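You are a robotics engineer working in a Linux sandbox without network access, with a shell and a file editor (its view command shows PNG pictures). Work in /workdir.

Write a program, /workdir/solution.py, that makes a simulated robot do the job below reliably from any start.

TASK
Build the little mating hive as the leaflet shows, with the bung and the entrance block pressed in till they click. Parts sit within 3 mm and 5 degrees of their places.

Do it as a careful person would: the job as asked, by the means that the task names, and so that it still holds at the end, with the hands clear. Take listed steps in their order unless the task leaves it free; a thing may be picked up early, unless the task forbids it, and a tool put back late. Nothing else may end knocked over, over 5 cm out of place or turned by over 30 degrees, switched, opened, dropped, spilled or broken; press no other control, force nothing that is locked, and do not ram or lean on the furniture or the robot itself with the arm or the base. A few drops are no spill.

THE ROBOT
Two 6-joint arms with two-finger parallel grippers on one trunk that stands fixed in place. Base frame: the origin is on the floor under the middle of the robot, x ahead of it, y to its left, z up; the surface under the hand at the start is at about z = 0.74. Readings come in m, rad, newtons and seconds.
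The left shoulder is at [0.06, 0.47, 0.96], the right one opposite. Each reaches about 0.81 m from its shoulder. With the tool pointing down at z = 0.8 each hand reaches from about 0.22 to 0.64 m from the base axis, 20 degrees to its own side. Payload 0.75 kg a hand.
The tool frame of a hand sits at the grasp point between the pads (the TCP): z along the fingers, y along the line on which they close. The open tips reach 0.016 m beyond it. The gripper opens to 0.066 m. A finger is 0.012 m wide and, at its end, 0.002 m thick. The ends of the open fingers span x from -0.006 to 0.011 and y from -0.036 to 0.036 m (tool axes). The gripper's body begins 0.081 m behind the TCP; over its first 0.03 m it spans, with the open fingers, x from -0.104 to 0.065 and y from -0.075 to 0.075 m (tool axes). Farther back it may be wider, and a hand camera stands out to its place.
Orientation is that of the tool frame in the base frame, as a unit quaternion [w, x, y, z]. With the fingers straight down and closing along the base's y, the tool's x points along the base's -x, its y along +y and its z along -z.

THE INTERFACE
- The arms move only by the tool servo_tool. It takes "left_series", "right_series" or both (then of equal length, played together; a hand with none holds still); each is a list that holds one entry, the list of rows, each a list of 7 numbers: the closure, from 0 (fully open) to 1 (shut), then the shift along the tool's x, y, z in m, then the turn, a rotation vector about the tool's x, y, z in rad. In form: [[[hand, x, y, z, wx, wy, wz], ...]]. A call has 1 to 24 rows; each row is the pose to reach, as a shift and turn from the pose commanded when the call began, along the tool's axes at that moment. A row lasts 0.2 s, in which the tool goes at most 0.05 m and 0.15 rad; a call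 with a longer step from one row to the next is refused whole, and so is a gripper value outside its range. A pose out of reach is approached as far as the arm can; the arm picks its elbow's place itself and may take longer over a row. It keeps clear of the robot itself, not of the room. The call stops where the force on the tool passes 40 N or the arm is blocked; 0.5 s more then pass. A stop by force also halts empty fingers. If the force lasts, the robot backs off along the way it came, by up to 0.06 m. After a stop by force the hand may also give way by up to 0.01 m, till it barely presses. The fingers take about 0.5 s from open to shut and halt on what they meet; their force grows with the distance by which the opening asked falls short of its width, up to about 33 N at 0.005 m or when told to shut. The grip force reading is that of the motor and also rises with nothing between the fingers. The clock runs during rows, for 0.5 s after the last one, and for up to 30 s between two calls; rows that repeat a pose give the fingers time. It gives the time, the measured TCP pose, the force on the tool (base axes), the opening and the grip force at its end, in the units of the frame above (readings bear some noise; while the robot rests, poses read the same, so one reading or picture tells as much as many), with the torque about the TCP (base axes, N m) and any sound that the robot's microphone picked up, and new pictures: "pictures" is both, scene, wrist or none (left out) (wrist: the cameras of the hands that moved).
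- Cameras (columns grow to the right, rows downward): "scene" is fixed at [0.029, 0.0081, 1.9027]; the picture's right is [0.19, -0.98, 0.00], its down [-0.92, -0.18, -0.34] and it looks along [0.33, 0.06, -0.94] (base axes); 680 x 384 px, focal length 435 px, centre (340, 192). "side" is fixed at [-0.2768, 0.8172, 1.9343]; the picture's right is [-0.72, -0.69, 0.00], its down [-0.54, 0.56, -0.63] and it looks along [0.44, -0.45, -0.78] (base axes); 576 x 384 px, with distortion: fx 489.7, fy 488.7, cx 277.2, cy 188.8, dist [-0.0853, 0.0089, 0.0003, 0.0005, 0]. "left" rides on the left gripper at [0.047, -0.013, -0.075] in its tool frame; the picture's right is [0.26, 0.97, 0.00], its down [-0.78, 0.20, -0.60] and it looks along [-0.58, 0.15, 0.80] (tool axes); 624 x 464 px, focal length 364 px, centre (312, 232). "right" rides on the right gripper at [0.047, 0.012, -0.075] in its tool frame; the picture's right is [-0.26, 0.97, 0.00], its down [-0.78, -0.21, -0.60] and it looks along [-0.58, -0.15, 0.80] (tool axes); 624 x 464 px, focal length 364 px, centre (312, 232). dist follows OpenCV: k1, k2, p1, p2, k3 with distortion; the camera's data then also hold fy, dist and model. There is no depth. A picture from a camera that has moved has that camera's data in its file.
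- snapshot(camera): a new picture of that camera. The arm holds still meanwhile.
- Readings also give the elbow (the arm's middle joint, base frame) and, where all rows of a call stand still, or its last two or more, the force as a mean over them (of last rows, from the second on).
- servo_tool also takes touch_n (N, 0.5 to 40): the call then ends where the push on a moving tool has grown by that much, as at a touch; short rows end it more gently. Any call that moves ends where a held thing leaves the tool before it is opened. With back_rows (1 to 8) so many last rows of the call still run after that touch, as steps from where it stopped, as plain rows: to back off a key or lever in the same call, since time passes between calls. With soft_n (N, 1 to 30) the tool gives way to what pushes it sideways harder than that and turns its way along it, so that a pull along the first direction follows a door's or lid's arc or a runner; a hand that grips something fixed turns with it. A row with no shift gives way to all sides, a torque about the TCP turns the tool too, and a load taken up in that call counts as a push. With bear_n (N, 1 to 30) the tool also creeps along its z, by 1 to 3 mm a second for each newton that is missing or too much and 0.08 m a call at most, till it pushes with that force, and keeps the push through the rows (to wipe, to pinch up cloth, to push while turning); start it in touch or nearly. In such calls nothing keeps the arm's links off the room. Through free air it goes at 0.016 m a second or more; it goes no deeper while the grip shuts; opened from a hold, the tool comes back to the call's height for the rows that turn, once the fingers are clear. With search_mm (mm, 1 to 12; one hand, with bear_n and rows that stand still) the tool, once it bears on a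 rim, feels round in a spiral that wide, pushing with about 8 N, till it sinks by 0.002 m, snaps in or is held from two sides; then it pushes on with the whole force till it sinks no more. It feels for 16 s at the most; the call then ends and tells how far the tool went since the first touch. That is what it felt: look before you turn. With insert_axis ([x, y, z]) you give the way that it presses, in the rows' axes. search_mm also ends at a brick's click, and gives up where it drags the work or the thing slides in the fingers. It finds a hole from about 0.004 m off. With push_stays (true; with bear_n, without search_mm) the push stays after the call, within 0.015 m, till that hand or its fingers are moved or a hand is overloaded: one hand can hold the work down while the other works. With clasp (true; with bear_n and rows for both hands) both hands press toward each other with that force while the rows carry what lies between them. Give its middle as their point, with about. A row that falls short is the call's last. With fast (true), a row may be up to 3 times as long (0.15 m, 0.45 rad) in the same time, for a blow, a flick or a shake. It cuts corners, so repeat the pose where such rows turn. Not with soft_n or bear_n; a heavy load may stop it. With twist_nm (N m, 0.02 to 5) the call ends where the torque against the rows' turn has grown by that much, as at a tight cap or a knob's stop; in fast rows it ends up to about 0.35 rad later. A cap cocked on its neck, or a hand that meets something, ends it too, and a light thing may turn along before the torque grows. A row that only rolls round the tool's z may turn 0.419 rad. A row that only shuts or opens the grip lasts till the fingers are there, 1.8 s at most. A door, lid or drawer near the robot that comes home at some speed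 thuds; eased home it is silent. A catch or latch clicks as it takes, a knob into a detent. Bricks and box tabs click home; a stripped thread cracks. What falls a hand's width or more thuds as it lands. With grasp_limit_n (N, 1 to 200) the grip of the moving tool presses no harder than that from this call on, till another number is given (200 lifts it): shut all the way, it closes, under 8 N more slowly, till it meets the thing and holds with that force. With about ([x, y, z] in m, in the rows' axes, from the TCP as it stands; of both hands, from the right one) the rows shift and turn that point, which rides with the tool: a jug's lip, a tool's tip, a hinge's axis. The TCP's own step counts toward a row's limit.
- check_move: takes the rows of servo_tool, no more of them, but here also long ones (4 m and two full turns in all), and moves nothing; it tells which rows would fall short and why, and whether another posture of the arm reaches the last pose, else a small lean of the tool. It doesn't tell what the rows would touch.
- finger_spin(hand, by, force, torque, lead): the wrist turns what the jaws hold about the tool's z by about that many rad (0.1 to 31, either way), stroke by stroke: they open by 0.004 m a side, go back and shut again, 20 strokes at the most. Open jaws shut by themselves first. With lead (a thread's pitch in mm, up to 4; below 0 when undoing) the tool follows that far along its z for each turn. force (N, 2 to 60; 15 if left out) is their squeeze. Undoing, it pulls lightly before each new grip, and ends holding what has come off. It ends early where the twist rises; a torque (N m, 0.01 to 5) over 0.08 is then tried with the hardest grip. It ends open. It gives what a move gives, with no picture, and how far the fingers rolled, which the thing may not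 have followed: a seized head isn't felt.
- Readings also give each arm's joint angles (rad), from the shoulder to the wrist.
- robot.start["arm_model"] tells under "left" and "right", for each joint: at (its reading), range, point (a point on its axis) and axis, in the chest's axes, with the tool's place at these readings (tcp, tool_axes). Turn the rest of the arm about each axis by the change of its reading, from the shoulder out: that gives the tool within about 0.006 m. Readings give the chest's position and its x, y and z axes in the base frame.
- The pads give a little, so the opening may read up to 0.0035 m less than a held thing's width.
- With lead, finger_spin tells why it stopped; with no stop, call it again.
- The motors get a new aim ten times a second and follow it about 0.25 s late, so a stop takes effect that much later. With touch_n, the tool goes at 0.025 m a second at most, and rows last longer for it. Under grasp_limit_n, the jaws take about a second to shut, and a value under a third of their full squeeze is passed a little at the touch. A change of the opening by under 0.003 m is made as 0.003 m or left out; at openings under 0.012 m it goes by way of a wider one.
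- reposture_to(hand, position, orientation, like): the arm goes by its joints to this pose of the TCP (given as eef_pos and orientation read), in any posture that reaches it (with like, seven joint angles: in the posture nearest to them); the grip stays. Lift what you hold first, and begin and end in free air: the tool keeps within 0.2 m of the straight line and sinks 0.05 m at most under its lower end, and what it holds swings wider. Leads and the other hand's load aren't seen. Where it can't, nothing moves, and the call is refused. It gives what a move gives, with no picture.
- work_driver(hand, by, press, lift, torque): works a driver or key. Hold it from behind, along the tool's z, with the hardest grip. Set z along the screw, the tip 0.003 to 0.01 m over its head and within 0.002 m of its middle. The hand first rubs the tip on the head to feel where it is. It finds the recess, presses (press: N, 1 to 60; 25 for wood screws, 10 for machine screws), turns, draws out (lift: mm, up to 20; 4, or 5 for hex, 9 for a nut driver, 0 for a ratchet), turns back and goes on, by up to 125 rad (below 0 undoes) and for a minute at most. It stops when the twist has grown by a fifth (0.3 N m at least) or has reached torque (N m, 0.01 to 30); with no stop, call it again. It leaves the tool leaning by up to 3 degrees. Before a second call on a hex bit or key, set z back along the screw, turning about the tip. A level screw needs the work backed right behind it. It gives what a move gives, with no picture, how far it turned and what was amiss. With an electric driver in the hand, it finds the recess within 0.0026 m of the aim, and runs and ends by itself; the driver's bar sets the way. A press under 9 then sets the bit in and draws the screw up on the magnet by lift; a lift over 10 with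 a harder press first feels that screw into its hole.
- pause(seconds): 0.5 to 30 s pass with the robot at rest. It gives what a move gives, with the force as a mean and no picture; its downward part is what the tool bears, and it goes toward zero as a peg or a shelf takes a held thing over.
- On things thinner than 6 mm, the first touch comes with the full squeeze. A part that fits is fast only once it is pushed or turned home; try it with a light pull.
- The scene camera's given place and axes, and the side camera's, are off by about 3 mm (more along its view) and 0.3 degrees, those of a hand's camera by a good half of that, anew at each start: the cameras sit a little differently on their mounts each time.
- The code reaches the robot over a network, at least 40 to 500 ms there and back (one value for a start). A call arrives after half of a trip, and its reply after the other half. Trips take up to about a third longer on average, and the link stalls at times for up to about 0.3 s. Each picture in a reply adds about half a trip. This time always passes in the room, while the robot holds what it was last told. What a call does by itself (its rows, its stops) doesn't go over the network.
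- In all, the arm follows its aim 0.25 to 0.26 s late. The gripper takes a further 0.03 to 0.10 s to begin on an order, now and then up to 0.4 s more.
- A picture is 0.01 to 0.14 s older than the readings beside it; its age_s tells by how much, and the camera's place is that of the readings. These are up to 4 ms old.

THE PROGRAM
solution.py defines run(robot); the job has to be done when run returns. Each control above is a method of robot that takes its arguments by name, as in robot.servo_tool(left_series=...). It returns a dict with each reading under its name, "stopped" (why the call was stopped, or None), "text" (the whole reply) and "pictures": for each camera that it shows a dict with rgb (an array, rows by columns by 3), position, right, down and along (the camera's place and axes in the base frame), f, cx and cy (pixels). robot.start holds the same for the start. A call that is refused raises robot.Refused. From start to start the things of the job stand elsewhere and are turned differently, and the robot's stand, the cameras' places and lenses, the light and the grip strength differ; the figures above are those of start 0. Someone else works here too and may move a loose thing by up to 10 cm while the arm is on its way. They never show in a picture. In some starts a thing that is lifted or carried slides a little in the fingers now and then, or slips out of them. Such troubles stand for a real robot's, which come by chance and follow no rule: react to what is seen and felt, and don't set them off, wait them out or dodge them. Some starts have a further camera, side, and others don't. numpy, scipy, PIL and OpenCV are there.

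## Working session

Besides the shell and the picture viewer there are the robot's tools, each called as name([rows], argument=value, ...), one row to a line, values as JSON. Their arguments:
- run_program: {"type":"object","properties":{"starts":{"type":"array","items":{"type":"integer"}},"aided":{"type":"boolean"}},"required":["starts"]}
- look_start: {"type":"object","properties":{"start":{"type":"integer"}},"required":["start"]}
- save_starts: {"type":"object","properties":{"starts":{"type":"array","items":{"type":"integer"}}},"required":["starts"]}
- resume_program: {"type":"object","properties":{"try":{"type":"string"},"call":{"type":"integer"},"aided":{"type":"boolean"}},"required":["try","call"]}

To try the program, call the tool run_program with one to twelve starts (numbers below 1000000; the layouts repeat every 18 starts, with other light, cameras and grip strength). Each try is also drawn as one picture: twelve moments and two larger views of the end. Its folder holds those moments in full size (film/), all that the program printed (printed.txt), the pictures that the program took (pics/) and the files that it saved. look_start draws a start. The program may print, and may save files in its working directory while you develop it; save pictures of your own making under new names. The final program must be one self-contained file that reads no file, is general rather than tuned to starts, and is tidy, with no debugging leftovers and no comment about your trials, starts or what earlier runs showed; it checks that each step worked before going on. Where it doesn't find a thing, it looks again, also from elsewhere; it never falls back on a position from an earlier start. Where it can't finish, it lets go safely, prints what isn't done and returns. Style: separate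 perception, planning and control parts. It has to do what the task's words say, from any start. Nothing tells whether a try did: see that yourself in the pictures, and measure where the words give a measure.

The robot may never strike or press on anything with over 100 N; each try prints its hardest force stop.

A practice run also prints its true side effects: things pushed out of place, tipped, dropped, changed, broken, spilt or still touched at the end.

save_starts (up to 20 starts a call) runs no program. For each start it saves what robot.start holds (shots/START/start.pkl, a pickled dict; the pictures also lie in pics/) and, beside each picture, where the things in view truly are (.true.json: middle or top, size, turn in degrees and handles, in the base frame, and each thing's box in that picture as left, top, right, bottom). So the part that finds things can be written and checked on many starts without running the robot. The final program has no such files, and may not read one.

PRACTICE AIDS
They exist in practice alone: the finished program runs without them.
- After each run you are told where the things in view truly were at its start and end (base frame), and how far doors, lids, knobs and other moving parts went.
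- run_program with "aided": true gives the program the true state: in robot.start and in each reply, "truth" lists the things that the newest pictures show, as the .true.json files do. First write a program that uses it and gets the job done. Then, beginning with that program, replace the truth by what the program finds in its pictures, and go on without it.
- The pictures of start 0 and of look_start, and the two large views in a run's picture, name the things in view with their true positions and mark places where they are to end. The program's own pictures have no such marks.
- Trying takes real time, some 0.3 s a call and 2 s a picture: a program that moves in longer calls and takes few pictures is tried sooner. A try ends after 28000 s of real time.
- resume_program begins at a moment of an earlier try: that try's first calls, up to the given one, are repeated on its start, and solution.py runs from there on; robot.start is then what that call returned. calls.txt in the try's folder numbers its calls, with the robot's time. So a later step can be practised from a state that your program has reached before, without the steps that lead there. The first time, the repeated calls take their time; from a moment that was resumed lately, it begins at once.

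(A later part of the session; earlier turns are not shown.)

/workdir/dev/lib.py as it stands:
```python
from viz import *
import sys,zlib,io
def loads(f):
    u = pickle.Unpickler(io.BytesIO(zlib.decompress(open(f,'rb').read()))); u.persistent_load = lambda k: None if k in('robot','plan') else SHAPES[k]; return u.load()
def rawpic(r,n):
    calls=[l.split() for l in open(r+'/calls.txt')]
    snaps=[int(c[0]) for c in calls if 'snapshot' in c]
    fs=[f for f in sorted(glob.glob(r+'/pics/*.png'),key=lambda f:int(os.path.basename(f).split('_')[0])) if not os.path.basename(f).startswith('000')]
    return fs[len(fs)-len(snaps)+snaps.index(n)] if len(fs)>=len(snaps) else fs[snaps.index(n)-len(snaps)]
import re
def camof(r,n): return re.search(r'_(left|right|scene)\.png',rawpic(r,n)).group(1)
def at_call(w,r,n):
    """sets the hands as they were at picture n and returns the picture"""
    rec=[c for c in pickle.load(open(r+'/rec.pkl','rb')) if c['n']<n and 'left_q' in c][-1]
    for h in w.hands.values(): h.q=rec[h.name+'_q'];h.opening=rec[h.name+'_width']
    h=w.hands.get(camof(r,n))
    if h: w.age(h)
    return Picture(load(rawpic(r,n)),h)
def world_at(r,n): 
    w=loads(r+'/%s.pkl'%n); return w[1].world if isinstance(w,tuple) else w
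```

```bash
cd /workdir; cat dev/src/64_fitting.py
```

```text
class Fitting:
    """Lowers the part that the left hand holds into its place, while the right hand's camera watches."""

    SIDEWAYS = np.array([0, 0, 0, 0.7, -0.7, 0, 1.3, -1.3]) / 1000

    def __init__(self, job, thing):
        self.world, self.rig, self.lookout, self.handling = job.world, job.rig, job.lookout, job.handling
        self.arm, self.helper, self.floor = job.left, job.right, job.floor
        self.thing, self.gates = thing, GATES[thing.kind]
        places = places_of(thing)
        tools = self.world.pose(self.floor) @ places @ self.world.relative(self.arm.hand, thing)
        self.seat = places[effort(self.arm.kin, tools, self.gates[0] + 0.02).argmin()]
        self.foot, self.aside = shift(z=thing.shape.bounds[2, 0]), np.eye(4)

    @property
    def place(self):
        """Where on the floor the part is to go."""
        return self.seat

    def tool(self, rise=0.0, out=0.0):
        """The tool's pose that has the part this far above its place, and in front of it."""
        return (self.world.pose(self.floor) @ shift(0, -out, rise) @ self.place @ self.aside
                @ self.world.relative(self.arm.hand, self.thing))

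    def offset(self):
        """The part's foot against its place: shifts and turns in the part's axes."""
        return to_vector(inverse(self.place @ self.foot) @ self.world.relative(self.thing, self.floor) @ self.foot)

    def drops(self):
        """How much lower than in its middle the part's foot is at its +x end and at its +y side."""
        return self.offset()[[4, 3]] * [1, -1] * self.thing.shape.bounds[:2, 1]

    def height(self):
        """How far the highest corner of the part's foot is above its place."""
        return self.offset()[2] + np.abs(self.drops()).sum()

    def hover(self):
        """The tool's pose from which the fitting begins."""
        return self.tool(self.gates[0] + 0.03)

    def approach(self, tool):
        """Posts the right hand's camera, then brings the left hand to a pose over the hive."""
        floor, room = self.world.pose(self.floor), Room(self.world, self.helper.hand)
        for rise in (0, self.gates[0] + 0.03):
            room.add_arm(self.arm.hand, self.arm.solve(shift(z=rise - self.gates[0] - 0.03) @ tool), FULL_OPENING)
            room.add(self.thing, floor @ shift(z=rise) @ self.place)
        outline = self.thing.shape.corners * [1.15, 1.15, 0] + np.tile([[0, 0, -0.02], [0, 0, 0.025]], (4, 1))
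        points = apply(floor @ shift(z=self.gates[0]) @ self.place @ self.foot, outline)
        face = (floor @ self.place)[:3, 1] if self.thing.kind.endswith('wall') else None
        self.lookout.view(self.helper, points, 0.24, 0.7, room, self.thing.watched_from, face)
        self.thing.watched_from.append(self.helper.q)
        self.arm.travel(self.arm.solve(tool))

    def look(self, cameras=HANDS):
        pictures = [self.rig.picture(name) for name in cameras]
        before = self.world.pose(self.floor)
        if not self.lookout.confirm(self.floor, pictures):
            raise Trouble('the hive is not seen')
        if np.linalg.norm((self.world.pose(self.floor) - before)[:3, 3]) > 0.03:
            raise Trouble('the hive has moved')
        self.handling.check_held(self.thing, pictures)

    def touched(self):
        """Allows for what a touch may have done to the part in the fingers and to the hive."""
        self.handling.loosen(self.thing, 0.7)
        self.world.doubt(self.floor, NUDGED)

    def bring_over(self):
        self.approach(self.hover())
        self.handling.loosen(self.thing, 0.5)
        self.look()

    def line_up(self, rise):
        """Brings the part to a height over its place; if it is seen to stay higher, lifts it and comes again."""
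        for _ in range(3):
            self.arm.straight(self.tool(rise), 0.008)
            self.look()
            if self.height() < rise + 0.008:
                return
            self.arm.lift([0, 0, 0.015], step=0.008)
        raise Trouble(f'the {self.thing.name} catches on something')

    def offer(self, gate, depth):
        """Lines the part up over a rim and lowers it gently."""
        arm = self.arm
        self.line_up(gate + 0.008)
        point = self.world.relative(self.thing, arm.hand) @ self.foot
        for rise in (0.006, 0.0045, 0.003):
            arm.settle(self.tool(gate + rise), 0.0004, point, 2)
        self.lower(gate - depth)

    def lower(self, rise):
        self.arm.straight(self.tool(rise), 0.003, free=False)
        self.touched()
        self.look()

    def is_past(self, gate, misses):
        """Whether the part is seen to be past a rim and to go on down, or to be home if the rim is a low one."""
        if gate > 0.03:
            if self.height() > gate - 0.002 or np.linalg.norm(self.offset()[3:5]) > 0.027:
                return False
            self.lower(gate - 0.02)
            return self.height() < gate - 0.012
        accepted = 1.6 if gate else min(0.45 + 0.07 * misses, 0.85)
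        return self.height() < 0.0035 and misfit(self.thing, self.world.relative(self.thing, self.floor)) < accepted

    def pass_gate(self, gate):
        """Offers the part to a rim. If it keeps missing, aims toward its lower end and swings the other aside."""
        half, downhill, self.aside = self.thing.shape.bounds[:2, 1], np.zeros(2), np.eye(4)
        for misses, sideways in enumerate(self.SIDEWAYS):
            if misses > 1 and gate:
                low = np.sign(self.drops()) * (np.abs(self.drops()) > 0.001)
                downhill = 0.6 * downhill + 0.0007 * low
                across = np.eye(2)[half.argmin()] * sideways / (2 if low.any() else 1)
                self.aside = shift(*downhill + across) @ turn(2, np.linalg.det([across, low]) / half.max())
            self.offer(gate, 0.008 if gate > 0.03 else gate + 0.003)
            if self.is_past(gate, misses):
                return
        raise Trouble(f'the {self.thing.name} does not go in')

    def turn_back(self):
        """Has the grooves hold a wall that has swung in the fingers, while the hand turns back about the pads."""
        world, hand, thing = self.world, self.arm.hand, self.thing
        self.arm.straight(self.tool(0.07), 0.008, free=False)
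        held = world.relative(thing, hand)
        swings = np.array([to_vector(held @ tool)[3:] for tool in GRIPS[thing.kind].tools])
        swing = swings[(crowding_costs(thing.name) + np.linalg.norm(swings, axis=1) ** 2).argmin(), 1]
        held = PAD @ turn(1, -swing) @ inverse(PAD) @ held
        world.put(thing, hand, held, GRIPPED, inverse(held) @ PAD)
        self.arm.straight(self.tool(0.06), 0.004, free=False)

    def insert(self):
        for gate in self.gates:
            self.pass_gate(gate)
        if self.gates[-1] > 0.03:
            if is_cramped(self.world, self.thing):
                self.turn_back()
            self.arm.straight(self.tool(-0.004), 0.008, free=False)
            if self.offset()[2] > 0.004:
                raise Trouble(f'the {self.thing.name} sticks on its way down')

    def release(self):
        """Lets go, and sees where the part and its loose neighbours have come to rest."""
        world, loose = self.world, self.world['feeder']
        self.handling.let_go(self.arm, self.thing, self.floor, self.place, SEATED, 0.007)
        world.doubt(self.floor, 3 * NUDGED)
        if loose.parent is self.floor and self.thing.kind in ('feeder', 'excluder'):
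            world.doubt(loose, 3 * NUDGED)
        if not self.lookout.confirm(self.thing, [self.rig.picture(name) for name in HANDS]):
            self.lookout.locate(self.thing, self.arm)

    def fit(self):
        self.bring_over()
        self.insert()
        self.release()


class PressFitting(Fitting):
    """A push fit: the part is started in its hole and then pressed till it clicks.

    WAY is the push's direction on the floor; FACE is where shut fingertips can push on the part.
    """

    WAY = FACE = None

    def backing(self, force):
        """The aims of the arms that take up the push."""
        return {}

    def hears_click(self):
        return 'snap' in self.rig.heard or 'click' in self.rig.heard

    def press(self, goal, point):
        """Has a point on the tool push ever harder, with the tool kept straight."""
        arm, axes, trim = self.arm, self.world.pose(self.floor)[:3, :3], np.zeros(6)
        with contextlib.suppress(Stopped):
            for force in range(3, 34, 3):
                if self.hears_click() or force > 15 and np.linalg.norm(arm.hand.force) > 37:
                    break
                trimmed = goal @ point @ from_vector(trim) @ inverse(point)
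                push = axes @ (force * np.array(self.WAY) - [0, 0, 3])
                self.rig.play({arm: [arm.pushing(trimmed, push, point)] * 3, **self.backing(force)})
                trim[3:] += 0.8 * arm.error(goal)[3:] @ (goal @ point)[:3, :3]
        with contextlib.suppress(Stopped):
            self.rig.relax([arm, *self.backing(0)])
        self.thing.clicked = self.hears_click()
        self.world.doubt(self.floor, 2 * NUDGED)

    def insert(self):
        middle = shift(*self.thing.shape.bounds.mean(1))
        for _ in range(2):
            self.start_in()
            self.press(self.tool(), self.world.relative(self.thing, self.arm.hand) @ middle)
            if self.thing.clicked:
                return
            self.handling.loosen(self.thing, 2)
            self.look()

    def push_home(self):
        """Presses with the shut fingertips on a part that sticks in its hole."""
        world, arm, thing = self.world, self.arm, self.thing
        grip = GRIPS[thing.kind].tools[fitting_costs(arm.kin, thing, world.pose(self.floor)).argmin()]
        tools = places_of(thing) @ self.FACE @ pose(grip[:3, :3]) @ inverse(TIP)
        chosen = tools[effort(arm.kin, world.pose(self.floor) @ tools, 0.03).argmin()]

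        def tool(out):
            ahead = (world.relative(thing, self.floor) - PLACES[thing.name])[:3, 3]
            return world.pose(self.floor) @ shift(*ahead - out * np.round(self.WAY)) @ chosen

        arm.prepare(0)
        self.approach(tool(0.03))
        if not self.lookout.confirm(thing, [self.rig.picture('left')]):
            raise Trouble(f'the {thing.name} is not seen')
        arm.straight(tool(0.008), 0.008)
        arm.settle(tool(0.004), 0.001, TIP, 2)
        arm.straight(tool(0), 0.004, free=False)
        self.press(tool(0), TIP)
        arm.straight(tool(0.02), 0.008, free=False)
        world.put(thing, self.floor, self.place if thing.clicked else world.relative(thing, self.floor), 2 * SEATED)

    def stand_down(self):
        """Lets go of the part if it is in its hole, where it must not be lifted."""
        thing = self.thing
        if thing.parent is self.arm.hand and (thing.clicked or self.has_entered()):
            at = self.place if thing.clicked else self.world.relative(thing, self.floor)
            self.handling.let_go(self.arm, thing, self.floor, at, SEATED, 0.007)
            self.world.doubt(self.floor, 4 * NUDGED)

    def fit(self):
        self.rig.heard = ''
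        try:
            if self.thing.parent is self.arm.hand:
                self.bring_over()
                self.insert()
            else:
                self.push_home()
        finally:
            self.stand_down()
        self.lookout.locate(self.floor, self.arm)


class BungFitting(PressFitting):
    WAY, FACE = (0, 0, -1), mm(z=22)

    def look(self, cameras=HANDS):
        self.world.doubt(self.world['crown'], 0.5 * NUDGED)
        super().look(cameras)

    @property
    def place(self):
        return self.world.relative(self.world['crown'], self.floor) @ inverse(PLACES['crown']) @ self.seat

    def has_entered(self):
        x, y, z = self.offset()[:3]
        return np.hypot(x, y) < 0.005 and z + max(np.hypot(x, y) - 0.001, 0) < self.gates[0] - 0.0005

    def start_in(self):
        for _ in range(5):
            if self.has_entered():
                return
            self.offer(self.gates[0], self.gates[0] + 0.003)
        if np.linalg.norm(self.offset()[:2]) > 0.002:
            raise Trouble('the bung does not go in')


class BlockFitting(PressFitting):
    """Slides the block into the entrance, while the right hand's fingertips back the hive."""

    WAY, FACE = (0, 1, -0.1), mm(0, -19.5, 9)
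    STAND_OFF = mm(0, 20, 35)
    brace = None

    @property
    def place(self):
        return shift(x=self.world.relative(self.world['front wall'], self.floor)[0, 3]) @ self.seat

    def set_brace(self):
        world, arm = self.world, self.helper
        floor, room = world.pose(self.floor), Room(world, arm.hand, self.lookout.group(self.floor), 0, other_arm=False)
        gaps = np.min([room.tool_clearance(floor @ off @ BRACES) for off in (np.eye(4), mm(y=10), self.STAND_OFF)], 0)
        costs = effort(arm.kin, floor @ BRACES) + BRACE_COSTS + 2 * tightness(gaps, 0.003, 0.025)
        if not np.isfinite(costs.min()):
            raise Trouble('the right hand cannot back the hive')

        def brace(out):
            return world.pose(self.floor) @ mm(y=out) @ BRACES[costs.argmin()]

        arm.prepare(0)
        arm.travel(arm.solve(floor @ self.STAND_OFF @ BRACES[costs.argmin()]))
        if not self.lookout.confirm(self.floor, [self.rig.picture('right')]):
            raise Trouble('the hive is not seen')
        self.brace = BRACES[costs.argmin()]
        arm.straight(brace(10), 0.01)
        arm.settle(brace(6), 0.001, TIP, 2)
        arm.straight(brace(0), 0.004, free=False)

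    def backing(self, force):
        floor = self.world.pose(self.floor)
        return {self.helper: [self.helper.pushing(floor @ self.brace, -min(0.75 * force, 18) * floor[:3, 1], TIP)] * 3}

    def look(self, cameras=('left',)):
        super().look(cameras)

    def hover(self):
        return self.tool(0.025, 0.035)

    def approach(self, tool):
        self.lookout.clear_for(self.arm)
        self.arm.travel(self.arm.solve(tool))
        self.set_brace()

    def has_entered(self):
        x, y, z = self.offset()[:3]
        return -0.0075 < y < 0.005 and abs(x) < 0.004 and abs(z) < 0.006

    def slide_in(self, sideways):
        """Sets the block down on the sill and slides it along that into the entrance."""
        arm = self.arm
        self.draw_out()
        self.aside = shift(sideways)
        arm.straight(self.tool(0.006, 0.015), 0.008)
        self.look()
        for rise, out in ((0.004, 0.012), (0.003, 0.0105)):
            arm.settle(self.tool(rise, out), 0.0004, self.world.relative(self.thing, arm.hand), 2)
        for rise, out in ((-0.003, 0.0095), (-0.002, -0.001)):
            arm.straight(self.tool(rise, out), 0.003, free=False)
        self.touched()
        self.look()

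    def start_in(self):
        for sideways in self.SIDEWAYS[1:]:
            if not self.has_entered():
                self.slide_in(sideways)
        if not self.has_entered():
            raise Trouble('the block does not go in')
        self.aside = shift(*self.offset()[:3] * [1, 0, 1])

    def draw_out(self):
        if np.linalg.norm(self.offset()[:3]) < 0.012:
            self.arm.straight(self.tool(0.001, 0.014), 0.004, free=False)

    def stand_down(self):
        if self.brace is not None:
            self.helper.lift(self.world.pose(self.floor)[:3, :3] @ self.STAND_OFF[:3, 3], step=0.01)
        super().stand_down()
        if self.thing.parent is self.arm.hand:
            self.draw_out()
```

```bash
cd /workdir; cat dev/src/45_plans.py
```

```text
# Where the fingers grip and where they end, in the tool frame.
PAD, TIP = mm(3, 0, 12), mm(3, 0, 16)


def tightness(gap, least, ample):
    """The cost of a narrow gap."""
    return np.where(gap < least, np.inf, np.maximum(ample - gap, 0) / (ample - least))


class Grips:
    """The ways to hold a kind of part: tool poses in its frame, and what each one costs.

    pads: (x, y, z, cost) of the point between the fingertips, in millimetres.
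    headings: turns of the closing line from the part's y; leans: turns about that line.
    """

    def __init__(self, kind, width, pads, headings, leans, best_lean=0):
        self.width, self.tools, self.costs = width / 1000, [], []
        self.opening = self.width + (0.03 if kind == 'floor' else 0.014)
        body = skin(gripper_boxes(self.opening)[np.r_[3:6, 9:17]])
        for (*pad, cost), heading, lean, flip in itertools.product(pads, headings, leans, (0, np.pi)):
            tool = (mm(*pad) @ turn(2, np.radians(heading)) @ turn(1, np.radians(lean))
                    @ turn(2, flip) @ DOWN @ inverse(PAD))
            if box_distance(apply(tool, body), SHAPES[kind].bulk).min() > 0.003:
                self.tools.append(tool)
                self.costs.append(cost + 0.25 * ((lean - best_lean) / 30) ** 2)
        self.tools, self.costs = np.array(self.tools), np.array(self.costs)

    def nearest(self, tool):
        """The number of the grip that is most like a tool pose."""
        return np.linalg.norm(((self.tools - tool) @ PAD)[:, :3] * [0.03, 0.03, 0.03, 1], axis=(1, 2)).argmin()

    def pair_costs(self):
        """What it costs to have two grips at once, by the gap between the hands."""
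        boxes, pads = gripper_boxes(self.opening), self.tools @ PAD
        points, gaps = skin(boxes[np.r_[1:6, 12:17]], 0.03), np.zeros((len(pads), len(pads)))
        for tool, pad, row in zip(self.tools, pads, gaps):
            apart = (np.linalg.norm((pads - pad)[:, :3, 3], axis=1) > 0.02) & (pads[:, :3, 2] @ pad[:3, 2] < 0.7)
            apart &= ((pads - pad)[:, :3, 3] * (pads - pad)[:, :3, 2]).sum(1) < 0
            row[apart] = box_distance(apply(inverse(tool) @ self.tools[apart], points), boxes).min(1, initial=1)
        return tightness(np.minimum(gaps, gaps.T), 0.007, 0.016)


BAR_PADS = [(0, y, -9 if abs(y) > 30 else -7, abs(y) / 30) for y in (-43, -22, -12, 0, 12, 22, 43)]
GRIPS = {kind: Grips(kind, *rest) for kind, *rest in [
    ('floor', 26, [(107 * i, 60 * j, 122, 0) for i, j in CORNERS], (0, 90), range(-40, 41, 10)),
    ('back wall', 17, [(4, -4, 77, 0)], (0,), range(-30, 31, 10)),
    ('front wall', 17, [(4, 4, 77, 0)], (0,), range(-30, 31, 10)),
    ('end wall', 9, [(0, 0, 80, 0)], (0,), range(-24, 25, 8)),
    ('block', 48, [(0, -9, 9, 0)], (90,), range(-40, 41, 8)),
    ('feeder', 6, [(0, 0, 84, 0)], (0,), range(-16, 17, 8)),
    ('excluder', 12, BAR_PADS, (90,), range(-55, 56, 11)),
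    ('frame', 16, BAR_PADS, (90,), range(-55, 56, 11)),
    ('crown', 17, [(0, 0, 15, 0)], (0,), range(-30, 31, 10)),
    ('bung', 31.5, [(0, 0, 13.5, 0)], range(0, 180, 30), range(-20, 21, 10)),
    ('roof', 22, [(x, 0, 37, abs(x) / 25) for x in range(-45, 46, 15)], (0,), range(-40, 41, 10)),
]}

# The heights over its place at which a part can catch on a rim, and how many of its turns look alike.
GATES = {'back wall': [0.124], 'front wall': [0.124], 'end wall': [0.124], 'block': [0.0],
         'feeder': [0.124, 0.1, 0.0], 'excluder': [0.099, 0.016], 'frame': [0.092, 0.016],
         'crown': [0.024], 'bung': [0.0073], 'roof': [0.018]}
ALIKE = {'end wall': 2, 'feeder': 2, 'excluder': 2, 'frame': 2, 'roof': 2, 'bung': 12}


def list_braces():
    """Tool poses, in the floor's frame, that set the shut fingertips against the back wall."""
    height, heading, lean, roll = (a.ravel() for a in np.meshgrid(
        [50, 65, 80], np.radians(range(-40, 41, 10)), np.radians(range(40, 81, 10)), np.arange(4) * np.pi / 2))
    tools = mm(0, 65.3, height) @ turn(2, heading) @ turn(0, -lean) @ turn(2, roll) @ DOWN @ inverse(TIP)
    points = apply(tools, skin(gripper_boxes(0)[np.r_[2:6, 8:17]], 0.012))
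    hive = np.r_[SHAPES['floor'].bulk, [[(-0.1, 0.1), (-0.0643, 0.0643), (0, 0.116)]]]
    gaps = np.array([min(box_distance(some, hive).min(), some[:, 2].min() - 0.01) for some in points])
    costs = 0.3 * tightness(gaps, 0.0, 0.004) + (height - 50) / 100
    return tools[np.isfinite(costs)], costs[np.isfinite(costs)]


BRACES, BRACE_COSTS = list_braces()


def places_of(thing):
    """The poses on the floor in which a part is in its place."""
    count = ALIKE.get(thing.kind, 1)
    return PLACES[thing.name] @ turn(2, 2 * np.pi * np.arange(count) / count)


def misfit(thing, at):
    """How far a pose on the floor is from a part's place, as a share of what is accepted."""
    middle = shift(*thing.shape.bounds.mean(1))
    offsets = [to_vector(inverse(place @ middle) @ at @ middle) for place in places_of(thing)]
    return min(max(np.linalg.norm(off[:3]) / 0.0026, np.linalg.norm(off[3:]) / 0.07) for off in offsets)


def effort(kin, tools, rise=0.0):
    """The worse of the strains at a tool pose and some way above it."""
    cost = strain(kin.inverse(tools))
    return np.maximum(cost, strain(kin.inverse(shift(z=rise) @ tools))) if rise else cost


def crowding_gaps(name, tools):
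    """For tool poses in a part's frame, the gap at its place to the parts that go in before it."""
    step, gaps = list(PLACES).index(name), []
    for _, kind, place in [(None, 'floor', np.eye(4))] + LEAFLET[:step]:
        loose = kind == 'feeder'
        boxes = gripper_boxes(GRIPS[KINDS[name]].width + (0.008 if loose else 0.002))
        points = np.r_[skin(boxes, 0.015), skin(boxes[np.r_[0:3, 6:9]], 0.004)]
        points = apply(inverse(place) @ PLACES[name] @ tools, points)
        gaps.append(box_distance(points, SHAPES[kind].bulk).min(-1) - 0.003 * loose)
    return np.min(gaps, axis=0)


@functools.cache
def crowding_costs(name):
    """What each grip on a part costs at its place."""
    grips = GRIPS[KINDS[name]]
    return grips.costs + 0.5 * tightness(crowding_gaps(name, grips.tools), 0.0005, 0.004)


def is_cramped(world, thing):
    """Whether a part sits so askew in the fingers that they would meet the hive before it is home."""
    return crowding_gaps(thing.name, world.relative(thing.parent, thing)) < -0.002


def fitting_costs(kin, thing, floors):
    """For each pose of the floor and each grip, what it costs to fit a part."""
    tools = places_of(thing)[:, None] @ GRIPS[thing.kind].tools
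    cost = effort(kin, floors[..., None, None, :, :] @ tools, GATES[thing.kind][0] + 0.02)
    return cost.min(-2) + crowding_costs(thing.name)


def picking_costs(world, hand, thing, station=None):
    """For each grip, what it costs to lift a part from where it is, and the tool's pose in its frame.

    Where the arm falls short, the tool may be tipped; the part then swings into line as it is lifted.
    """
    grips, at = GRIPS[thing.kind], world.pose(thing)
    tilts = np.radians([0, -6, 6, -12, 12, -17, 17, -22, 22])
    depth = thing.shape.bounds[2, 1] - (grips.tools[0] @ PAD)[2, 3]
    raised = grips.width / 2 * np.abs(np.sin(tilts)) * (thing.parent is not world['rack'])
    tools = (shift(z=raised) @ grips.tools[:, None] @ PAD
             @ turn(0, tilts) @ shift(y=-depth / 2 * np.sin(tilts)) @ inverse(PAD))
    cost = effort(hand.kin, at @ tools, 0.03) + (tilts / np.radians(12)) ** 2 + 0.4 * (tilts != 0)
    tools = tools[np.arange(len(tools)), cost.argmin(1)]
    gaps = hand_room(world, hand, thing, station).tool_clearance(at @ tools)
    return cost.min(1) + 0.3 * tightness(gaps, 0.0005, 0.005), tools


def hand_room(world, hand, thing, station=None):
    """The room for an open hand that takes a thing or lets it go, with the hive at its station if given."""
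    skip = [thing] + [world['floor']] * (station is not None)
    room = Room(world, hand, skip, GRIPS[thing.kind].opening, held=[], other_arm=False)
    if station is not None:
        room.obstacles.append((inverse(station), SHAPES['floor'].bounds[None]))
    return room


def cheapest(costs, limit=60):
    """The indices of the lowest finite costs, in their order."""
    order = np.argsort(costs, axis=None)[:limit]
    return [np.unravel_index(k, costs.shape) for k in order if np.isfinite(costs.flat[k])]


def meeting_costs(world, thing, offers):
    """What passing a part on costs for each of the right hand's grips, of the left's, and each pose."""
    left, right = (world.hands[name] for name in HANDS)
    grips = GRIPS[thing.kind]
    x, y, yaw = np.meshgrid([0.3, 0.36, 0.42], [-0.12, -0.04, 0.04], np.radians(np.arange(0, 360, 15)))
    poses = (shift(x, y, 0.92 - thing.shape.bounds[2, 0]) @ turn(2, yaw)).reshape(-1, 4, 4)
    taking = (effort(left.kin, poses @ grips.tools[:, None], 0.04)
              + fitting_costs(left.kin, thing, world.pose(world['floor']))[:, None])
    giving = effort(right.kin, poses @ grips.tools[offers, None], 0.04)
    return giving[:, None] + grips.pair_costs[offers, :, None] + taking, poses


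def footprint(boxes, step=0.024):
    """Points spread over the ground that some boxes cover."""
    flat = np.array(boxes)
    flat[:, 2] = 0
    return np.unique(skin(flat, step), axis=0)


class GapMap:
    """The distance over the table to the nearest of some boxes, given as (pose, boxes)."""

    CELL, ORIGIN, SIZE = 0.004, np.array([0.0, -0.6]), (250, 370)

    def __init__(self, obstacles):
        free = np.ones(self.SIZE, 'u1')
        for at, boxes in obstacles:
            for xs, ys, _ in boxes:
                corners = apply(at, np.c_[xs[[0, 0, 1, 1]], ys[[0, 1, 1, 0]], np.zeros(4)])
                cv2.fillConvexPoly(free, self.cells(corners)[:, ::-1].copy(), 0)
        self.gaps = self.CELL * (cv2.distanceTransform(free, cv2.DIST_L2, 5)
                                 - cv2.distanceTransform(1 - free, cv2.DIST_L2, 5))

    def cells(self, points):
        return np.round((points[..., :2] - self.ORIGIN) / self.CELL).astype('i4')

    def gap(self, poses, points):
        """The least distance of some points, for each pose of their frame."""
        cells = np.clip(self.cells(apply(poses, points)), 0, np.subtract(self.SIZE, 1))
        return self.gaps[cells[..., 0], cells[..., 1]].min(-1)


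class Floorplan:
    """The floor's cheapest way over the table to a station where the left arm can fit every part."""

    XS, YS = np.arange(0.32, 0.68, 0.02), np.arange(-0.06, 0.38, 0.02)
    YAWS = np.radians(np.arange(-180, 180, 15))
    MOVABLE = {'crown': 0.9, 'feeder': 0.3, 'block': 0.3, 'bung': 0.3}
    BASE = SHAPES['floor'].bulk[:2]
    PORCH = np.array([[(-0.07, 0.07), (-0.205, 0.17), (0, 0)]])

    def __init__(self, world):
        self.world = world
        self.poses = on_table(*np.meshgrid(self.XS, self.YS, self.YAWS, indexing='ij'))
        away = np.linalg.norm(self.poses[..., :2, 3] - world.hands['left'].kin.shoulder[:2], axis=-1)
        near = (away > 0.39) & (away < 0.55)
        self.work = np.full(near.shape, np.inf)
        self.work[near] = np.concatenate([self.work_cost(some) for some in np.array_split(self.poses[near], 24)])

    def movable(self):
        return [self.world[name] for name in self.MOVABLE if self.world[name] in self.world.lying()]

    def work_cost(self, floors):
        world = self.world
        names = ('back wall', 'left wall', 'right wall', 'front wall', 'block', 'feeder')
        cost = sum(fitting_costs(world.hands['left'].kin, world[name], floors).min(-1) for name in names)
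        bracing = effort(world.hands['right'].kin, floors[..., None, :, :] @ BRACES) + BRACE_COSTS
        return np.minimum(cost + bracing.min(-1), 50)

    def crowding(self, floors):
        """What passing through a pose costs, and what staying there does."""
        world = self.world
        base, porch = footprint(self.BASE, 0.03), footprint(self.PORCH, 0.036)
        fixed = [(world.pose(thing), thing.shape.bulk) for thing in world.lying()
                 if thing.name not in ('floor', *self.MOVABLE)]
        fixed = GapMap(fixed + [(np.eye(4), np.array([ROBOT_BOXES[0]] + world.keep_out))])
        gap = fixed.gap(floors, base)
        outside = np.maximum(world.front_edge + 0.005 - apply(floors, base)[..., 0].min(-1), 0)
        passing = 0.15 * (np.maximum(0.027 - gap, 0) / 0.015) ** 3 + (outside / 0.04) ** 2
        gap = np.minimum(gap, fixed.gap(floors, porch) + 0.005)
        staying = 0.3 * (np.maximum(0.032 - gap, 0) / 0.015) ** 3 + (outside / 0.025) ** 2
        for thing in self.movable():
            in_way = GapMap([(world.pose(thing), thing.shape.bulk)]).gap(floors, base) < 0.018
            passing = passing + self.MOVABLE[thing.name] / 6 * in_way
            staying = staying + self.MOVABLE[thing.name] * in_way
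        return passing, staying

    def plan(self):
        """The poses from here to the station, and how much going there gains over staying."""
        here = self.world.pose(self.world['floor'])
        passing, staying = self.crowding(self.poses)
        value = self.work + staying
        moves = [m for m in itertools.product((-1, 0, 1), repeat=3) if any(m)]
        choice = np.full(value.shape, -1)
        for _ in range(30):
            ahead = np.pad(np.pad(value + passing, [(1, 1), (1, 1), (0, 0)], constant_values=np.inf),
                           [(0, 0), (0, 0), (1, 1)], 'wrap')
            for number, move in enumerate(moves):
                cost = np.roll(ahead, np.negative(move), (0, 1, 2))[1:-1, 1:-1, 1:-1]
                cost = cost + 0.03 * np.linalg.norm(np.multiply(move, [1, 1, 2]))
                choice[cost < value] = number
                value = np.minimum(value, cost)
        cell = np.array([np.abs(self.XS - here[0, 3]).argmin(), np.abs(self.YS - here[1, 3]).argmin(),
                         np.abs(wrap(self.YAWS - yaw_of(here))).argmin()])
        way = []
        while choice[tuple(cell)] >= 0:
            cell = (cell + moves[choice[tuple(cell)]]) % value.shape
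            way.append(self.poses[tuple(cell)])
        way = np.array(way or [self.poses[tuple(cell)]])
        return way, float(self.work_cost(here) + self.crowding(here)[1] - value[tuple(cell)])

    @classmethod
    def swept(cls, way, thing):
        """The ground that a thing has to leave to the floor, and to the hand that fits the block."""
        tall = thing.shape.bounds[2, 1] > 0.05
        return GapMap([(at, cls.BASE) for at in way] + [(way[-1], cls.PORCH)] * int(tall))


def plan_stroke(world, way):
    """The grip on a post that draws the floor farthest along its way, and the poses it goes through."""
    floor, hand, grips = world['floor'], world.hands['left'], GRIPS['floor']
    here = world.pose(floor)
    turned = np.abs(np.cumsum(wrap(np.diff(yaw_of(np.r_[here[None], way])))))
    poses = np.r_[here[None], way[:max(np.searchsorted(np.maximum.accumulate(turned), 1.15), 1)]]
    tools = poses @ grips.tools[:, None]
    cost = np.maximum.accumulate(effort(hand.kin, tools, 0.04), axis=1)[:, 1:]
    pull = (poses[1:, :2, 3] - here[:2, 3]) @ (tools[:, 0, :2, 3] - here[:2, 3]).T
    cost = cost + grips.costs[:, None] - 0.5 * np.arange(len(poses) - 1) - 30 * pull.T
    room = hand_room(world, hand, floor)
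    for k, last in cheapest(cost):
        if room.tool_clearance(tools[k, :last + 2]).min() > 0.012:
            return grips.tools[k], poses[1:last + 2]
    raise Trouble('no post of the floor can be reached')


def free_places(world, thing, alike=1):
    """The poses on the table where there is room for a part, and what setting it there costs."""
    x, y, yaw = np.meshgrid(np.arange(0.22, 0.62, 0.02), np.arange(-0.3, 0.72, 0.02),
                            np.radians(np.arange(0, 360 / alike, 30)))
    poses = on_table(x, y, yaw).reshape(-1, 4, 4) @ shift(z=-thing.shape.bounds[2, 0])
    points = footprint(thing.shape.bulk, 0.04)
    gap = GapMap([(world.pose(other), other.shape.bulk)
                  for other in world.lying() if other is not thing]).gap(poses, points)
    cost = 0.4 * tightness(gap, 0.018, 0.05) + np.linalg.norm(poses[:, :2, 3] - world.pose(thing)[:2, 3], axis=1)
    xs, ys, _ = apply(poses, points).T
    keep = np.isfinite(cost) & (xs.min(0) > world.front_edge + 0.015) & (ys.max(0) < world.left_edge - 0.02)
    return poses[keep], cost[keep]


def plan_setting_down(world, thing):
    """The nearest free place on the table for a part that is in a hand."""
    hand, (poses, cost) = thing.parent, free_places(world, thing)
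    tools, room = poses @ world.relative(hand, thing), Room(world, hand)
    for k, in cheapest(cost + effort(hand.kin, tools, 0.035), 300):
        if room.tool_clearance(shift(z=0.02) @ tools[k]) > 0.012:
            return poses[k]
    raise Trouble(f'no free place for the {thing.name}')


def plan_parking(world, thing, way):
    """Plans to set a part down off the floor's way, where the left hand can take it as it needs to.

    If the left hand can't reach the part now, the right sets it where it can.
    Returns the hand, the grip's number, the tool's pose in the part's frame, and the part's new pose.
    """
    grips, left = GRIPS[thing.kind], world.hands['left']
    hand, (picking, tools) = left, picking_costs(world, left, thing)
    if picking.min() > 3:
        other = picking_costs(world, world.other(left), thing)
        if other[0].min() < picking.min():
            hand, (picking, tools) = world.other(left), other
    poses, cost = free_places(world, thing, ALIKE.get(thing.kind, 1))
    unfit = np.inf if hand is left else 4
    gap = Floorplan.swept(way, thing).gap(poses, footprint(thing.shape.bulk, 0.04))
    cost += np.minimum(0.5 * tightness(gap, 0.025, 0.05), unfit)
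    poses, cost = poses[np.isfinite(cost)], cost[np.isfinite(cost)]
    fitting = fitting_costs(left.kin, thing, way[-1])
    later = effort(left.kin, poses[:, None] @ grips.tools, 0.03)
    downs = effort(hand.kin, poses[:, None] @ grips.tools, 0.03) + grips.costs + picking
    spare = unfit + 3 * later.min(1)
    later += fitting - fitting.min()
    now, then = hand_room(world, hand, thing), hand_room(world, left, thing, way[-1])
    order = np.argsort(cost + downs.min(1) + np.minimum(later.min(1), spare))
    for some in np.array_split(order, len(order) // 150 + 1):
        down, up = downs[some].argmin(1), later[some].argmin(1)
        raised = shift(z=0.015) @ poses[some]
        total = later[some, up] + tightness(then.tool_clearance(raised @ grips.tools[up]), 0.01, 0.016)
        total = np.minimum(np.where(total < 2, total, np.inf), spare[some]) + cost[some] + downs[some, down]
        total += tightness(now.tool_clearance(raised @ grips.tools[down]), 0.01, 0.016)
        for k, in cheapest(total, 1):
            return hand, down[k], tools[down[k]], poses[some[k]]
    raise Trouble(f'no free place for the {thing.name}')


def is_in_way(world, thing, way, margin):
    return Floorplan.swept(way, thing).gap(world.pose(thing), footprint(thing.shape.bulk)) < margin


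def is_awkward(world, thing, station):
    """Whether a part is where the left hand can't well take it as its place asks."""
    left = world.hands['left']
    fitting = fitting_costs(left.kin, thing, station)
    picking = picking_costs(world, left, thing, station if thing.parent is None else None)[0]
    return not (picking + fitting).min() < fitting.min() + 3


def plan_retreat(room, tool):
    """The way out for a hand: back along its fingers, or more upward if something is behind it."""
    def merit(share):
        gaps = room.tool_clearance(shift(*np.outer(way(share), [0.2, 0.4, 0.7, 1])) @ tool)
        return np.minimum(gaps[gaps > -1], 0.015).min(initial=0.015) - 0.004 * share

    def way(share):
        return 0.05 * (share * np.array([0, 0, 1]) - (1 - share) * tool[:3, 2])

    return way(max((0, 0.5, 1), key=merit))


def plan_view(hand, room, points, distance, height, beside, avoid, opening, face=None):
    """A posture from which a hand's camera has some points in view, past its own fingers.

    distance and height (the angle over the table) are those wished for; `beside` is a
    posture to keep near, `avoid` are postures that have been tried, and `face` is the
    normal of a board that should not be seen edge on.
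    """
    far, rise, around, roll, nod = (a.ravel() for a in np.meshgrid(
        distance * np.array([1, 1.25, 1.55]), np.radians([28, 38, 50, 62, 76]),
        np.radians(np.arange(0, 360, 15)), np.radians(np.arange(0, 360, 30)), [-0.12, -0.3]))
    cameras = (shift(*points.mean(0)) @ turn(2, around) @ turn(1, np.pi / 2 - rise) @ shift(z=far)
               @ turn(0, np.pi) @ turn(2, roll) @ turn(0, nod))
    tools = cameras @ inverse(hand.camera)
    q = hand.kin.inverse(tools)
    seen = hand.sees(apply(inverse(tools), points).reshape(-1, 3), opening).reshape(len(q), -1)
    cost = (strain(q) + 2 * (far / distance - 1) + 2 * (rise - height) ** 2 + 0.1 * q[:, 3] ** 2 - nod
            + 3 * (1 - seen.mean(1)) + 1.5 * np.linalg.norm((q - beside) * JOINT_REACH, axis=1))
    if face is not None:
        cost += 6 * np.maximum(0.55 - np.abs((cameras[:, :3, 3] - points.mean(0)) @ face) / far, 0)
    for tried in avoid:
        cost += 3 * (np.linalg.norm(cameras[:, :3, 3] - (hand.kin.forward(tried) @ hand.camera)[:3, 3],
                                    axis=1) < 0.1)
    order = [k for k, in cheapest(np.nan_to_num(cost, nan=np.inf, posinf=np.inf), 1500)]
    for some in np.array_split(order, 75):
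        clear = some[room.clearance(q[some]) > 0.032] if len(some) else []
        if len(clear):
            return q[clear[0]]
    raise Trouble(f'the {hand.name} camera finds no place to look from')
```

```bash
cd /workdir; cat dev/src/60_lookout.py; cat dev/s_sync.py; cat dev/t_sag.py
```

```text
# ============================================================ the job

# How far a pose may be off: along x, y, z in metres and about them in radians.
LYING = np.array([0.005, 0.005, 0.0002, 0.001, 0.001, 0.04])
NUDGED = np.array([0.0006, 0.0006, 0, 0, 0, 0.004])
SLOTTED = np.array([0.001, 0.001, 0.0002, 0.008, 0.008, 0.005])
JOLTED = np.array([0.0005, 0.0003, 0, 0.025, 0, 0])
GRIPPED = np.array([0.0012, 0.0004, 0.0015, 0.015, 0.025, 0.015])
SEATED = np.array([0.0007, 0.0007, 0.0004, 0.006, 0.006, 0.008])
ASKEW = np.array([0.003, 0.003, 0.003, 0.05, 0.05, 0.04])


class Lookout:
    """Finds things: over the whole table with the scene camera, and closely with the hands' cameras."""

    ORDER = ('roof', 'rack', 'holder', 'floor', 'crown', 'feeder', 'block', 'bung')
    LIKELY, SURE = 0.3, 0.47

    def __init__(self, rig):
        self.rig, self.world = rig, rig.world

    def free_arms(self):
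        return [arm for arm in self.rig.arms.values() if not self.world.riders(arm.hand)]

    def park(self):
        for arm in self.rig.arms.values():
            arm.withdraw(PARKED)

    def survey(self, camera='scene'):
        picture = self.rig.picture(camera)
        return Survey(picture, self.world.camera(picture))

    def detect(self, survey, thing, around=None, within=0.14):
        """Searches a picture for a thing that stands on the table, clear of the others."""
        others = GapMap([(self.world.pose(other), other.shape.bounds[None])
                         for other in self.world.lying() if other is not thing])

        def allowed(points):
            near = around is None or np.linalg.norm(points[..., :2] - around[:2, 3], axis=-1) < within
            free = others.gap(np.eye(4), points[..., None, :]) > 0.008
            return near & free & (points[..., 1] < self.world.left_edge)

        return survey.find(Template(self.world, thing), allowed)

    def first_survey(self):
        world, unsure = self.world, []
        world.keep_out = [np.array([(0.2, 1), (-1, 1), (0, 0.9)])]
        self.park()
        survey = self.survey()
        for thing in world.known():
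            world.forget(thing)
        for name in self.ORDER:
            thing = world[name]
            for part, (stand, slot) in SLOTS.items():
                if stand == name:
                    world.put(world[part], thing, slot, SLOTTED)
            world.put(thing, None, np.eye(4), LYING)
            score, thing.local = self.detect(survey, thing)
            unsure += [thing] * bool(score < self.SURE or name == 'holder')
        points = np.concatenate([apply(world.pose(thing), thing.shape.skin) for thing in world.lying()])
        world.front_edge, world.left_edge = survey.table_edges(points[:, 0].min(), points[:, 1].max())
        x, y = world.pose(world['floor'])[:2, 3]
        world.keep_out = [np.array([(x + 0.175, 1.2), (y - 0.22, y + 0.22), (0, 1.1)])]
        self.calibrate(0)
        for thing in unsure:
            if not self.sight(thing):
                self.hunt(thing)

    def calibrate(self, share):
        """Has each free hand look at the floor from two places, to learn how far its arm is out of true."""
        floor = self.world['floor']
        for arm in reversed(self.free_arms()):
            self.world.mistrust(arm.hand, share)
            tried = []
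            if not all(self.sight(floor, arm, tried) for _ in range(2)):
                self.world.mistrust(arm.hand, 0.7)
                self.hunt(floor)
                raise Trouble(f'the {arm.hand.name} camera does not find the floor where it should be')

    def in_sight(self, thing, eye):
        """Whether the arms leave most of a thing open to view."""
        points = apply(self.world.pose(thing), thing.shape.skin)
        hidden = np.zeros(len(points), bool)
        for hand in self.world.hands.values():
            room = arm_boxes(hand, self.world.joints(hand), hand.opening)
            room += [(inverse(self.world.pose(held)), held.shape.bulk) for held in self.world.riders(hand)]
            for back, boxes in room:
                start = apply(back, [eye])[0]
                hidden |= crosses_boxes(start, apply(back, points) - start, boxes + [-0.01, 0.01])
        return hidden.mean() < 0.15

    def glance(self):
        """Follows up the things that the scene camera shows to have been moved."""
        world, survey = self.world, self.survey()
        for thing in world.lying():
            if self.in_sight(thing, survey.camera[:3, 3]):
                here = world.pose(thing)
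                score, at = self.detect(survey, thing, here)
                swing = abs(np.sin(yaw_of(at) - yaw_of(here))) * thing.shape.bounds[0, 1] * (thing.kind != 'bung')
                away = np.linalg.norm((at - here)[:2, 3])
                if score > self.SURE and away + swing > 0.025:
                    if away < 0.025 or score > self.detect(survey, thing, here, 0.02)[0] + 0.12:
                        at = max(self.either_way(thing, at), key=lambda guess: guess[:3, 0] @ here[:3, 0])
                        world.put(thing, None, at, LYING)

    def group(self, thing):
        """A thing first, then all that stands together with it."""
        base = self.world.base(thing)
        return [thing] + [other for other in [base] + self.world.riders(base) if other is not thing]

    def confirm(self, thing, pictures):
        """Whether the pictures show a thing that stands about where it is thought to."""
        world, group, base = self.world, self.group(thing), self.world.base(thing)
        if world.fit(group, pictures):
            return True
        if base is not thing:
            leans = np.array([0, -0.09, 0.09] if base.kind == 'rack' else [0])
            return self.confirm(base, pictures) and bool(
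                world.fit(group, pictures)
                or world.search(group, pictures, base, world.relative(thing, base) @ turn(0, leans), ASKEW)
                or self.follow_riders(base, pictures) and world.fit(group, pictures))
        if (world.search(group, pictures, None, self.either_way(thing, world.pose(thing)), 1.5 * LYING)
                or self.follow_riders(thing, pictures)):
            return True
        score, at = self.detect(Survey(pictures[0], world.camera(pictures[0])), thing, world.pose(thing))
        return score > self.LIKELY and bool(world.search(group, pictures, None, self.either_way(thing, at), LYING))

    def follow_riders(self, stand, pictures):
        """Finds a stand by its own edges, then the parts that have been pushed along in it."""
        world = self.world
        if stand.kind not in ('rack', 'holder') or not world.fit([stand], pictures):
            return False
        pushed = [part for part in world.riders(stand) if not world.fit([part], pictures)]
        while pushed:
            part = pushed.pop()
            taken = GapMap([(world.pose(other), other.shape.bulk) for other in world.riders(stand)
                            if other is not part and other not in pushed])
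            guesses = shift(x=np.linspace(-0.06, 0.06, 15)) @ world.relative(part, stand)
            free = taken.gap(world.pose(stand) @ guesses, footprint(part.shape.bulk)) > -0.005
            world.search([part], pictures, stand, guesses[free], ASKEW * [1, 0.5, 0.2, 0.3, 0.5, 1.5])
        return bool(world.fit(self.group(stand), pictures))

    @staticmethod
    def either_way(thing, at):
        """A pose, and the same turned round if the thing then looks much the same from afar."""
        middle = shift(*thing.shape.bounds.mean(1))
        turns = [0, np.pi] if thing.kind in ('block', 'crown', 'holder') else [0]
        return at @ middle @ turn(2, np.array(turns)) @ inverse(middle)

    def view(self, arm, points, distance, height=1.0, room=None, avoid=(), face=None):
        """Takes a hand to where its camera sees some points."""
        opening = arm.hand.opening
        if not self.world.riders(arm.hand):
            arm.prepare(opening := FULL_OPENING)
        room = room or Room(self.world, arm.hand, opening=opening)
        arm.travel(plan_view(arm.hand, room, points, distance, height, arm.q, avoid, opening, face))

    def view_thing(self, arm, thing, avoid=()):
        points = apply(self.world.pose(thing), thing.shape.corners)
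        points = points.mean(0) + 0.7 * (points - points.mean(0))
        self.view(arm, points, 0.2 + 0.3 * np.ptp(thing.shape.bounds[0]), avoid=avoid)

    def clear_for(self, arm):
        """Gets the other arm out of the way of one that is to work on the table."""
        other = self.rig.arms[self.world.other(arm.hand).name]
        if other.pose[1, 3] * other.kin.sign > -0.2:
            other.travel(READY)

    def sight(self, thing, arm=None, tried=None):
        """Looks at a thing with a hand's camera, from several places if need be. Tells whether it is there."""
        world, tried = self.world, [] if tried is None else tried
        if arm is None:
            arm = min(self.free_arms(), key=lambda arm: np.linalg.norm(arm.kin.shoulder - world.pose(thing)[:3, 3]))
        self.clear_for(arm)
        for _ in range(3):
            self.view_thing(arm, thing, tried)
            tried.append(arm.q)
            pictures = [self.rig.picture(arm.hand.name)]
            if self.confirm(thing, pictures):
                guesses = self.either_way(thing, world.pose(thing))
                if thing.parent is None and len(guesses) > 1:
                    world.search(self.group(thing), pictures, None, guesses, 0.3 * LYING)
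                return True
        return False

    def locate(self, thing, arm=None):
        """Makes sure of a thing's place; if it has gone from there, searches for it."""
        if not self.sight(thing, arm):
            base = self.world.base(thing)
            if base is thing or not self.sight(base, arm):
                self.hunt(base)
            else:
                self.world.forget(thing)
            raise Trouble(f'the {thing.name} was not where it had been')

    def hunt(self, thing):
        """Searches the whole table for a thing: with the scene camera, then with the hands' cameras."""
        world, last = self.world, self.world.pose(thing)
        self.park()
        spots = sorted(([0.42, y, TABLE] for y in (-0.3, -0.05, 0.2, 0.48)), key=lambda p: abs(p[1] - last[1, 3]))
        for spot in [None] + spots:
            camera = 'scene'
            if spot:
                camera = 'left' if spot[1] > 0 else 'right'
                self.clear_for(self.rig.arms[camera])
                self.view(self.rig.arms[camera], np.array([spot]), 0.36, 1.3)
            survey = self.survey(camera)
            for around in (last, None):
                score, at = self.detect(survey, thing, around)
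                if score > self.LIKELY:
                    world.put(thing, None, at, LYING)
                    if self.sight(thing):
                        return
        world.put(thing, None, last, LYING)
        raise Trouble(f'the {thing.name} cannot be found')

    def find_fallen(self, thing):
        """Looks for a part that has got away: in the stand or hive that it was over, then on the table."""
        world, last = self.world, thing.last_seen
        seats = [('floor', PLACES[thing.name])] + [SLOTS[name] for name in SLOTS if name == thing.name]
        for name, seat in seats:
            over = inverse(world.pose(world[name])) @ last
            if np.linalg.norm((over - seat)[:2, 3]) < 0.04:
                world.put(thing, world[name], shift(*over[:2, 3], seat[2, 3]) @ turn(2, yaw_of(over)), ASKEW)
                if self.sight(thing):
                    return
        world.put(thing, None, on_table(*last[:2, 3], yaw_of(last)) @ shift(z=-thing.shape.bounds[2, 0]), LYING)
        try:
            self.hunt(thing)
        except Trouble:
            world.forget(thing)
            thing.last_seen = last
            raise


def run(robot):
    np.set_printoptions(suppress=True, linewidth=200, precision=1)
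    w=World(); rig=Rig(robot,w); arm=rig.arms['left']; kin=arm.kin
    far=np.array([1.0,.17,1.42,.17,1.25,-.62])
    def show(tag): print(tag,'aim-q',((arm.aim-arm.hand.q)*1e3).round(),arm.side)
    def tour():
        for q in (READY,far,READY): 
            arm.follow([q],rest=2); show('  ')
    def sync():
        T=kin.forward(arm.aim); t=rig.robot.pause(seconds=.5)['time']
        r=robot.reposture_to(hand='left',position=T[:3,3].tolist(),orientation=np.roll(Rotation.from_matrix(T[:3,:3]).as_quat(),1).tolist(),like=np.insert(arm.aim,2,0).tolist())
        rig.read(r); show('sync %.1fs'%(r['time']-t)); print([l for l in r['text'].split('\n') if not l.startswith(('time','left_','right_','chest'))],r['left_width'])
        rig.play({arm:[arm.aim]*2}); show('still')
    tour(); sync(); tour()
    arm.follow([far],rest=2); arm.prepare(.02); arm.grip(.02)
    arm.aim=arm.aim+[.02,.03,-.02,.03,.02,0]
    tour(); sync(); tour()
from lib import *
def offs(r,hand,a,b,mode):
    kin=Kinematics(hand); rec=[c for c in pickle.load(open('/workdir/runs/'+r+'/rec.pkl','rb')) if a<c['n']<b and hand+'_q' in c and hand in c['moved'] and not c['stopped']]
    A,y=[],[];last=None
    for c in rec:
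        q,aim,side=c[hand+'_q'],c[hand+'_aim'],c[hand+'_side']
        big=last is not None and np.abs(q-last).max()>.3; last=q
        if not side.all() or not big: continue
        J=kin.jacobian(q,np.zeros(3)); f=kin.frames(q); G=np.zeros((6,0))
        if mode>0:
            jw=kin.jacobian(q,f[4][:3,3])[2]; jt=kin.jacobian(q)[2]
            G=np.c_[jw/Arm.STIFFNESS,(jt-jw)/Arm.STIFFNESS]
        if mode>1: G=np.c_[G,np.eye(6)[:,1]*np.sin(q[1]+.196)]
        A.append(np.c_[np.linalg.inv(J),np.diag(side),np.eye(6)[:,1:3],G]); y.append(aim-q)
    A,y=np.concatenate(A),np.concatenate(y); w=np.ones(len(y))
    for _ in range(8):
        x=np.linalg.lstsq(A*w[:,None],y*w,rcond=None)[0]; e=A@x-y; w=1/np.sqrt(1+(e/.004)**2)
    print(r[-7:],hand[0],mode,len(y)//6,'at',(x[:3]+np.cross(x[3:6],[.4,0,.9]))*1e3,'rot',x[3:6]*1e3,'play',x[6:9]*1e3,'bias',x[12:14]*1e3,'g',x[14:16],x[16:]*1e3,'rms',np.sqrt((e.reshape(-1,6)**2).mean(0))*1e3)
for a in [('030_start45','left',0,870),('030_start45','right',0,870),('030_start52','left',0,870),('030_start52','right',0,870),('030_start48','left',0,870),('030_start50','left',0,870)]:
  for m in (0,1,2): offs(*a,m)
```

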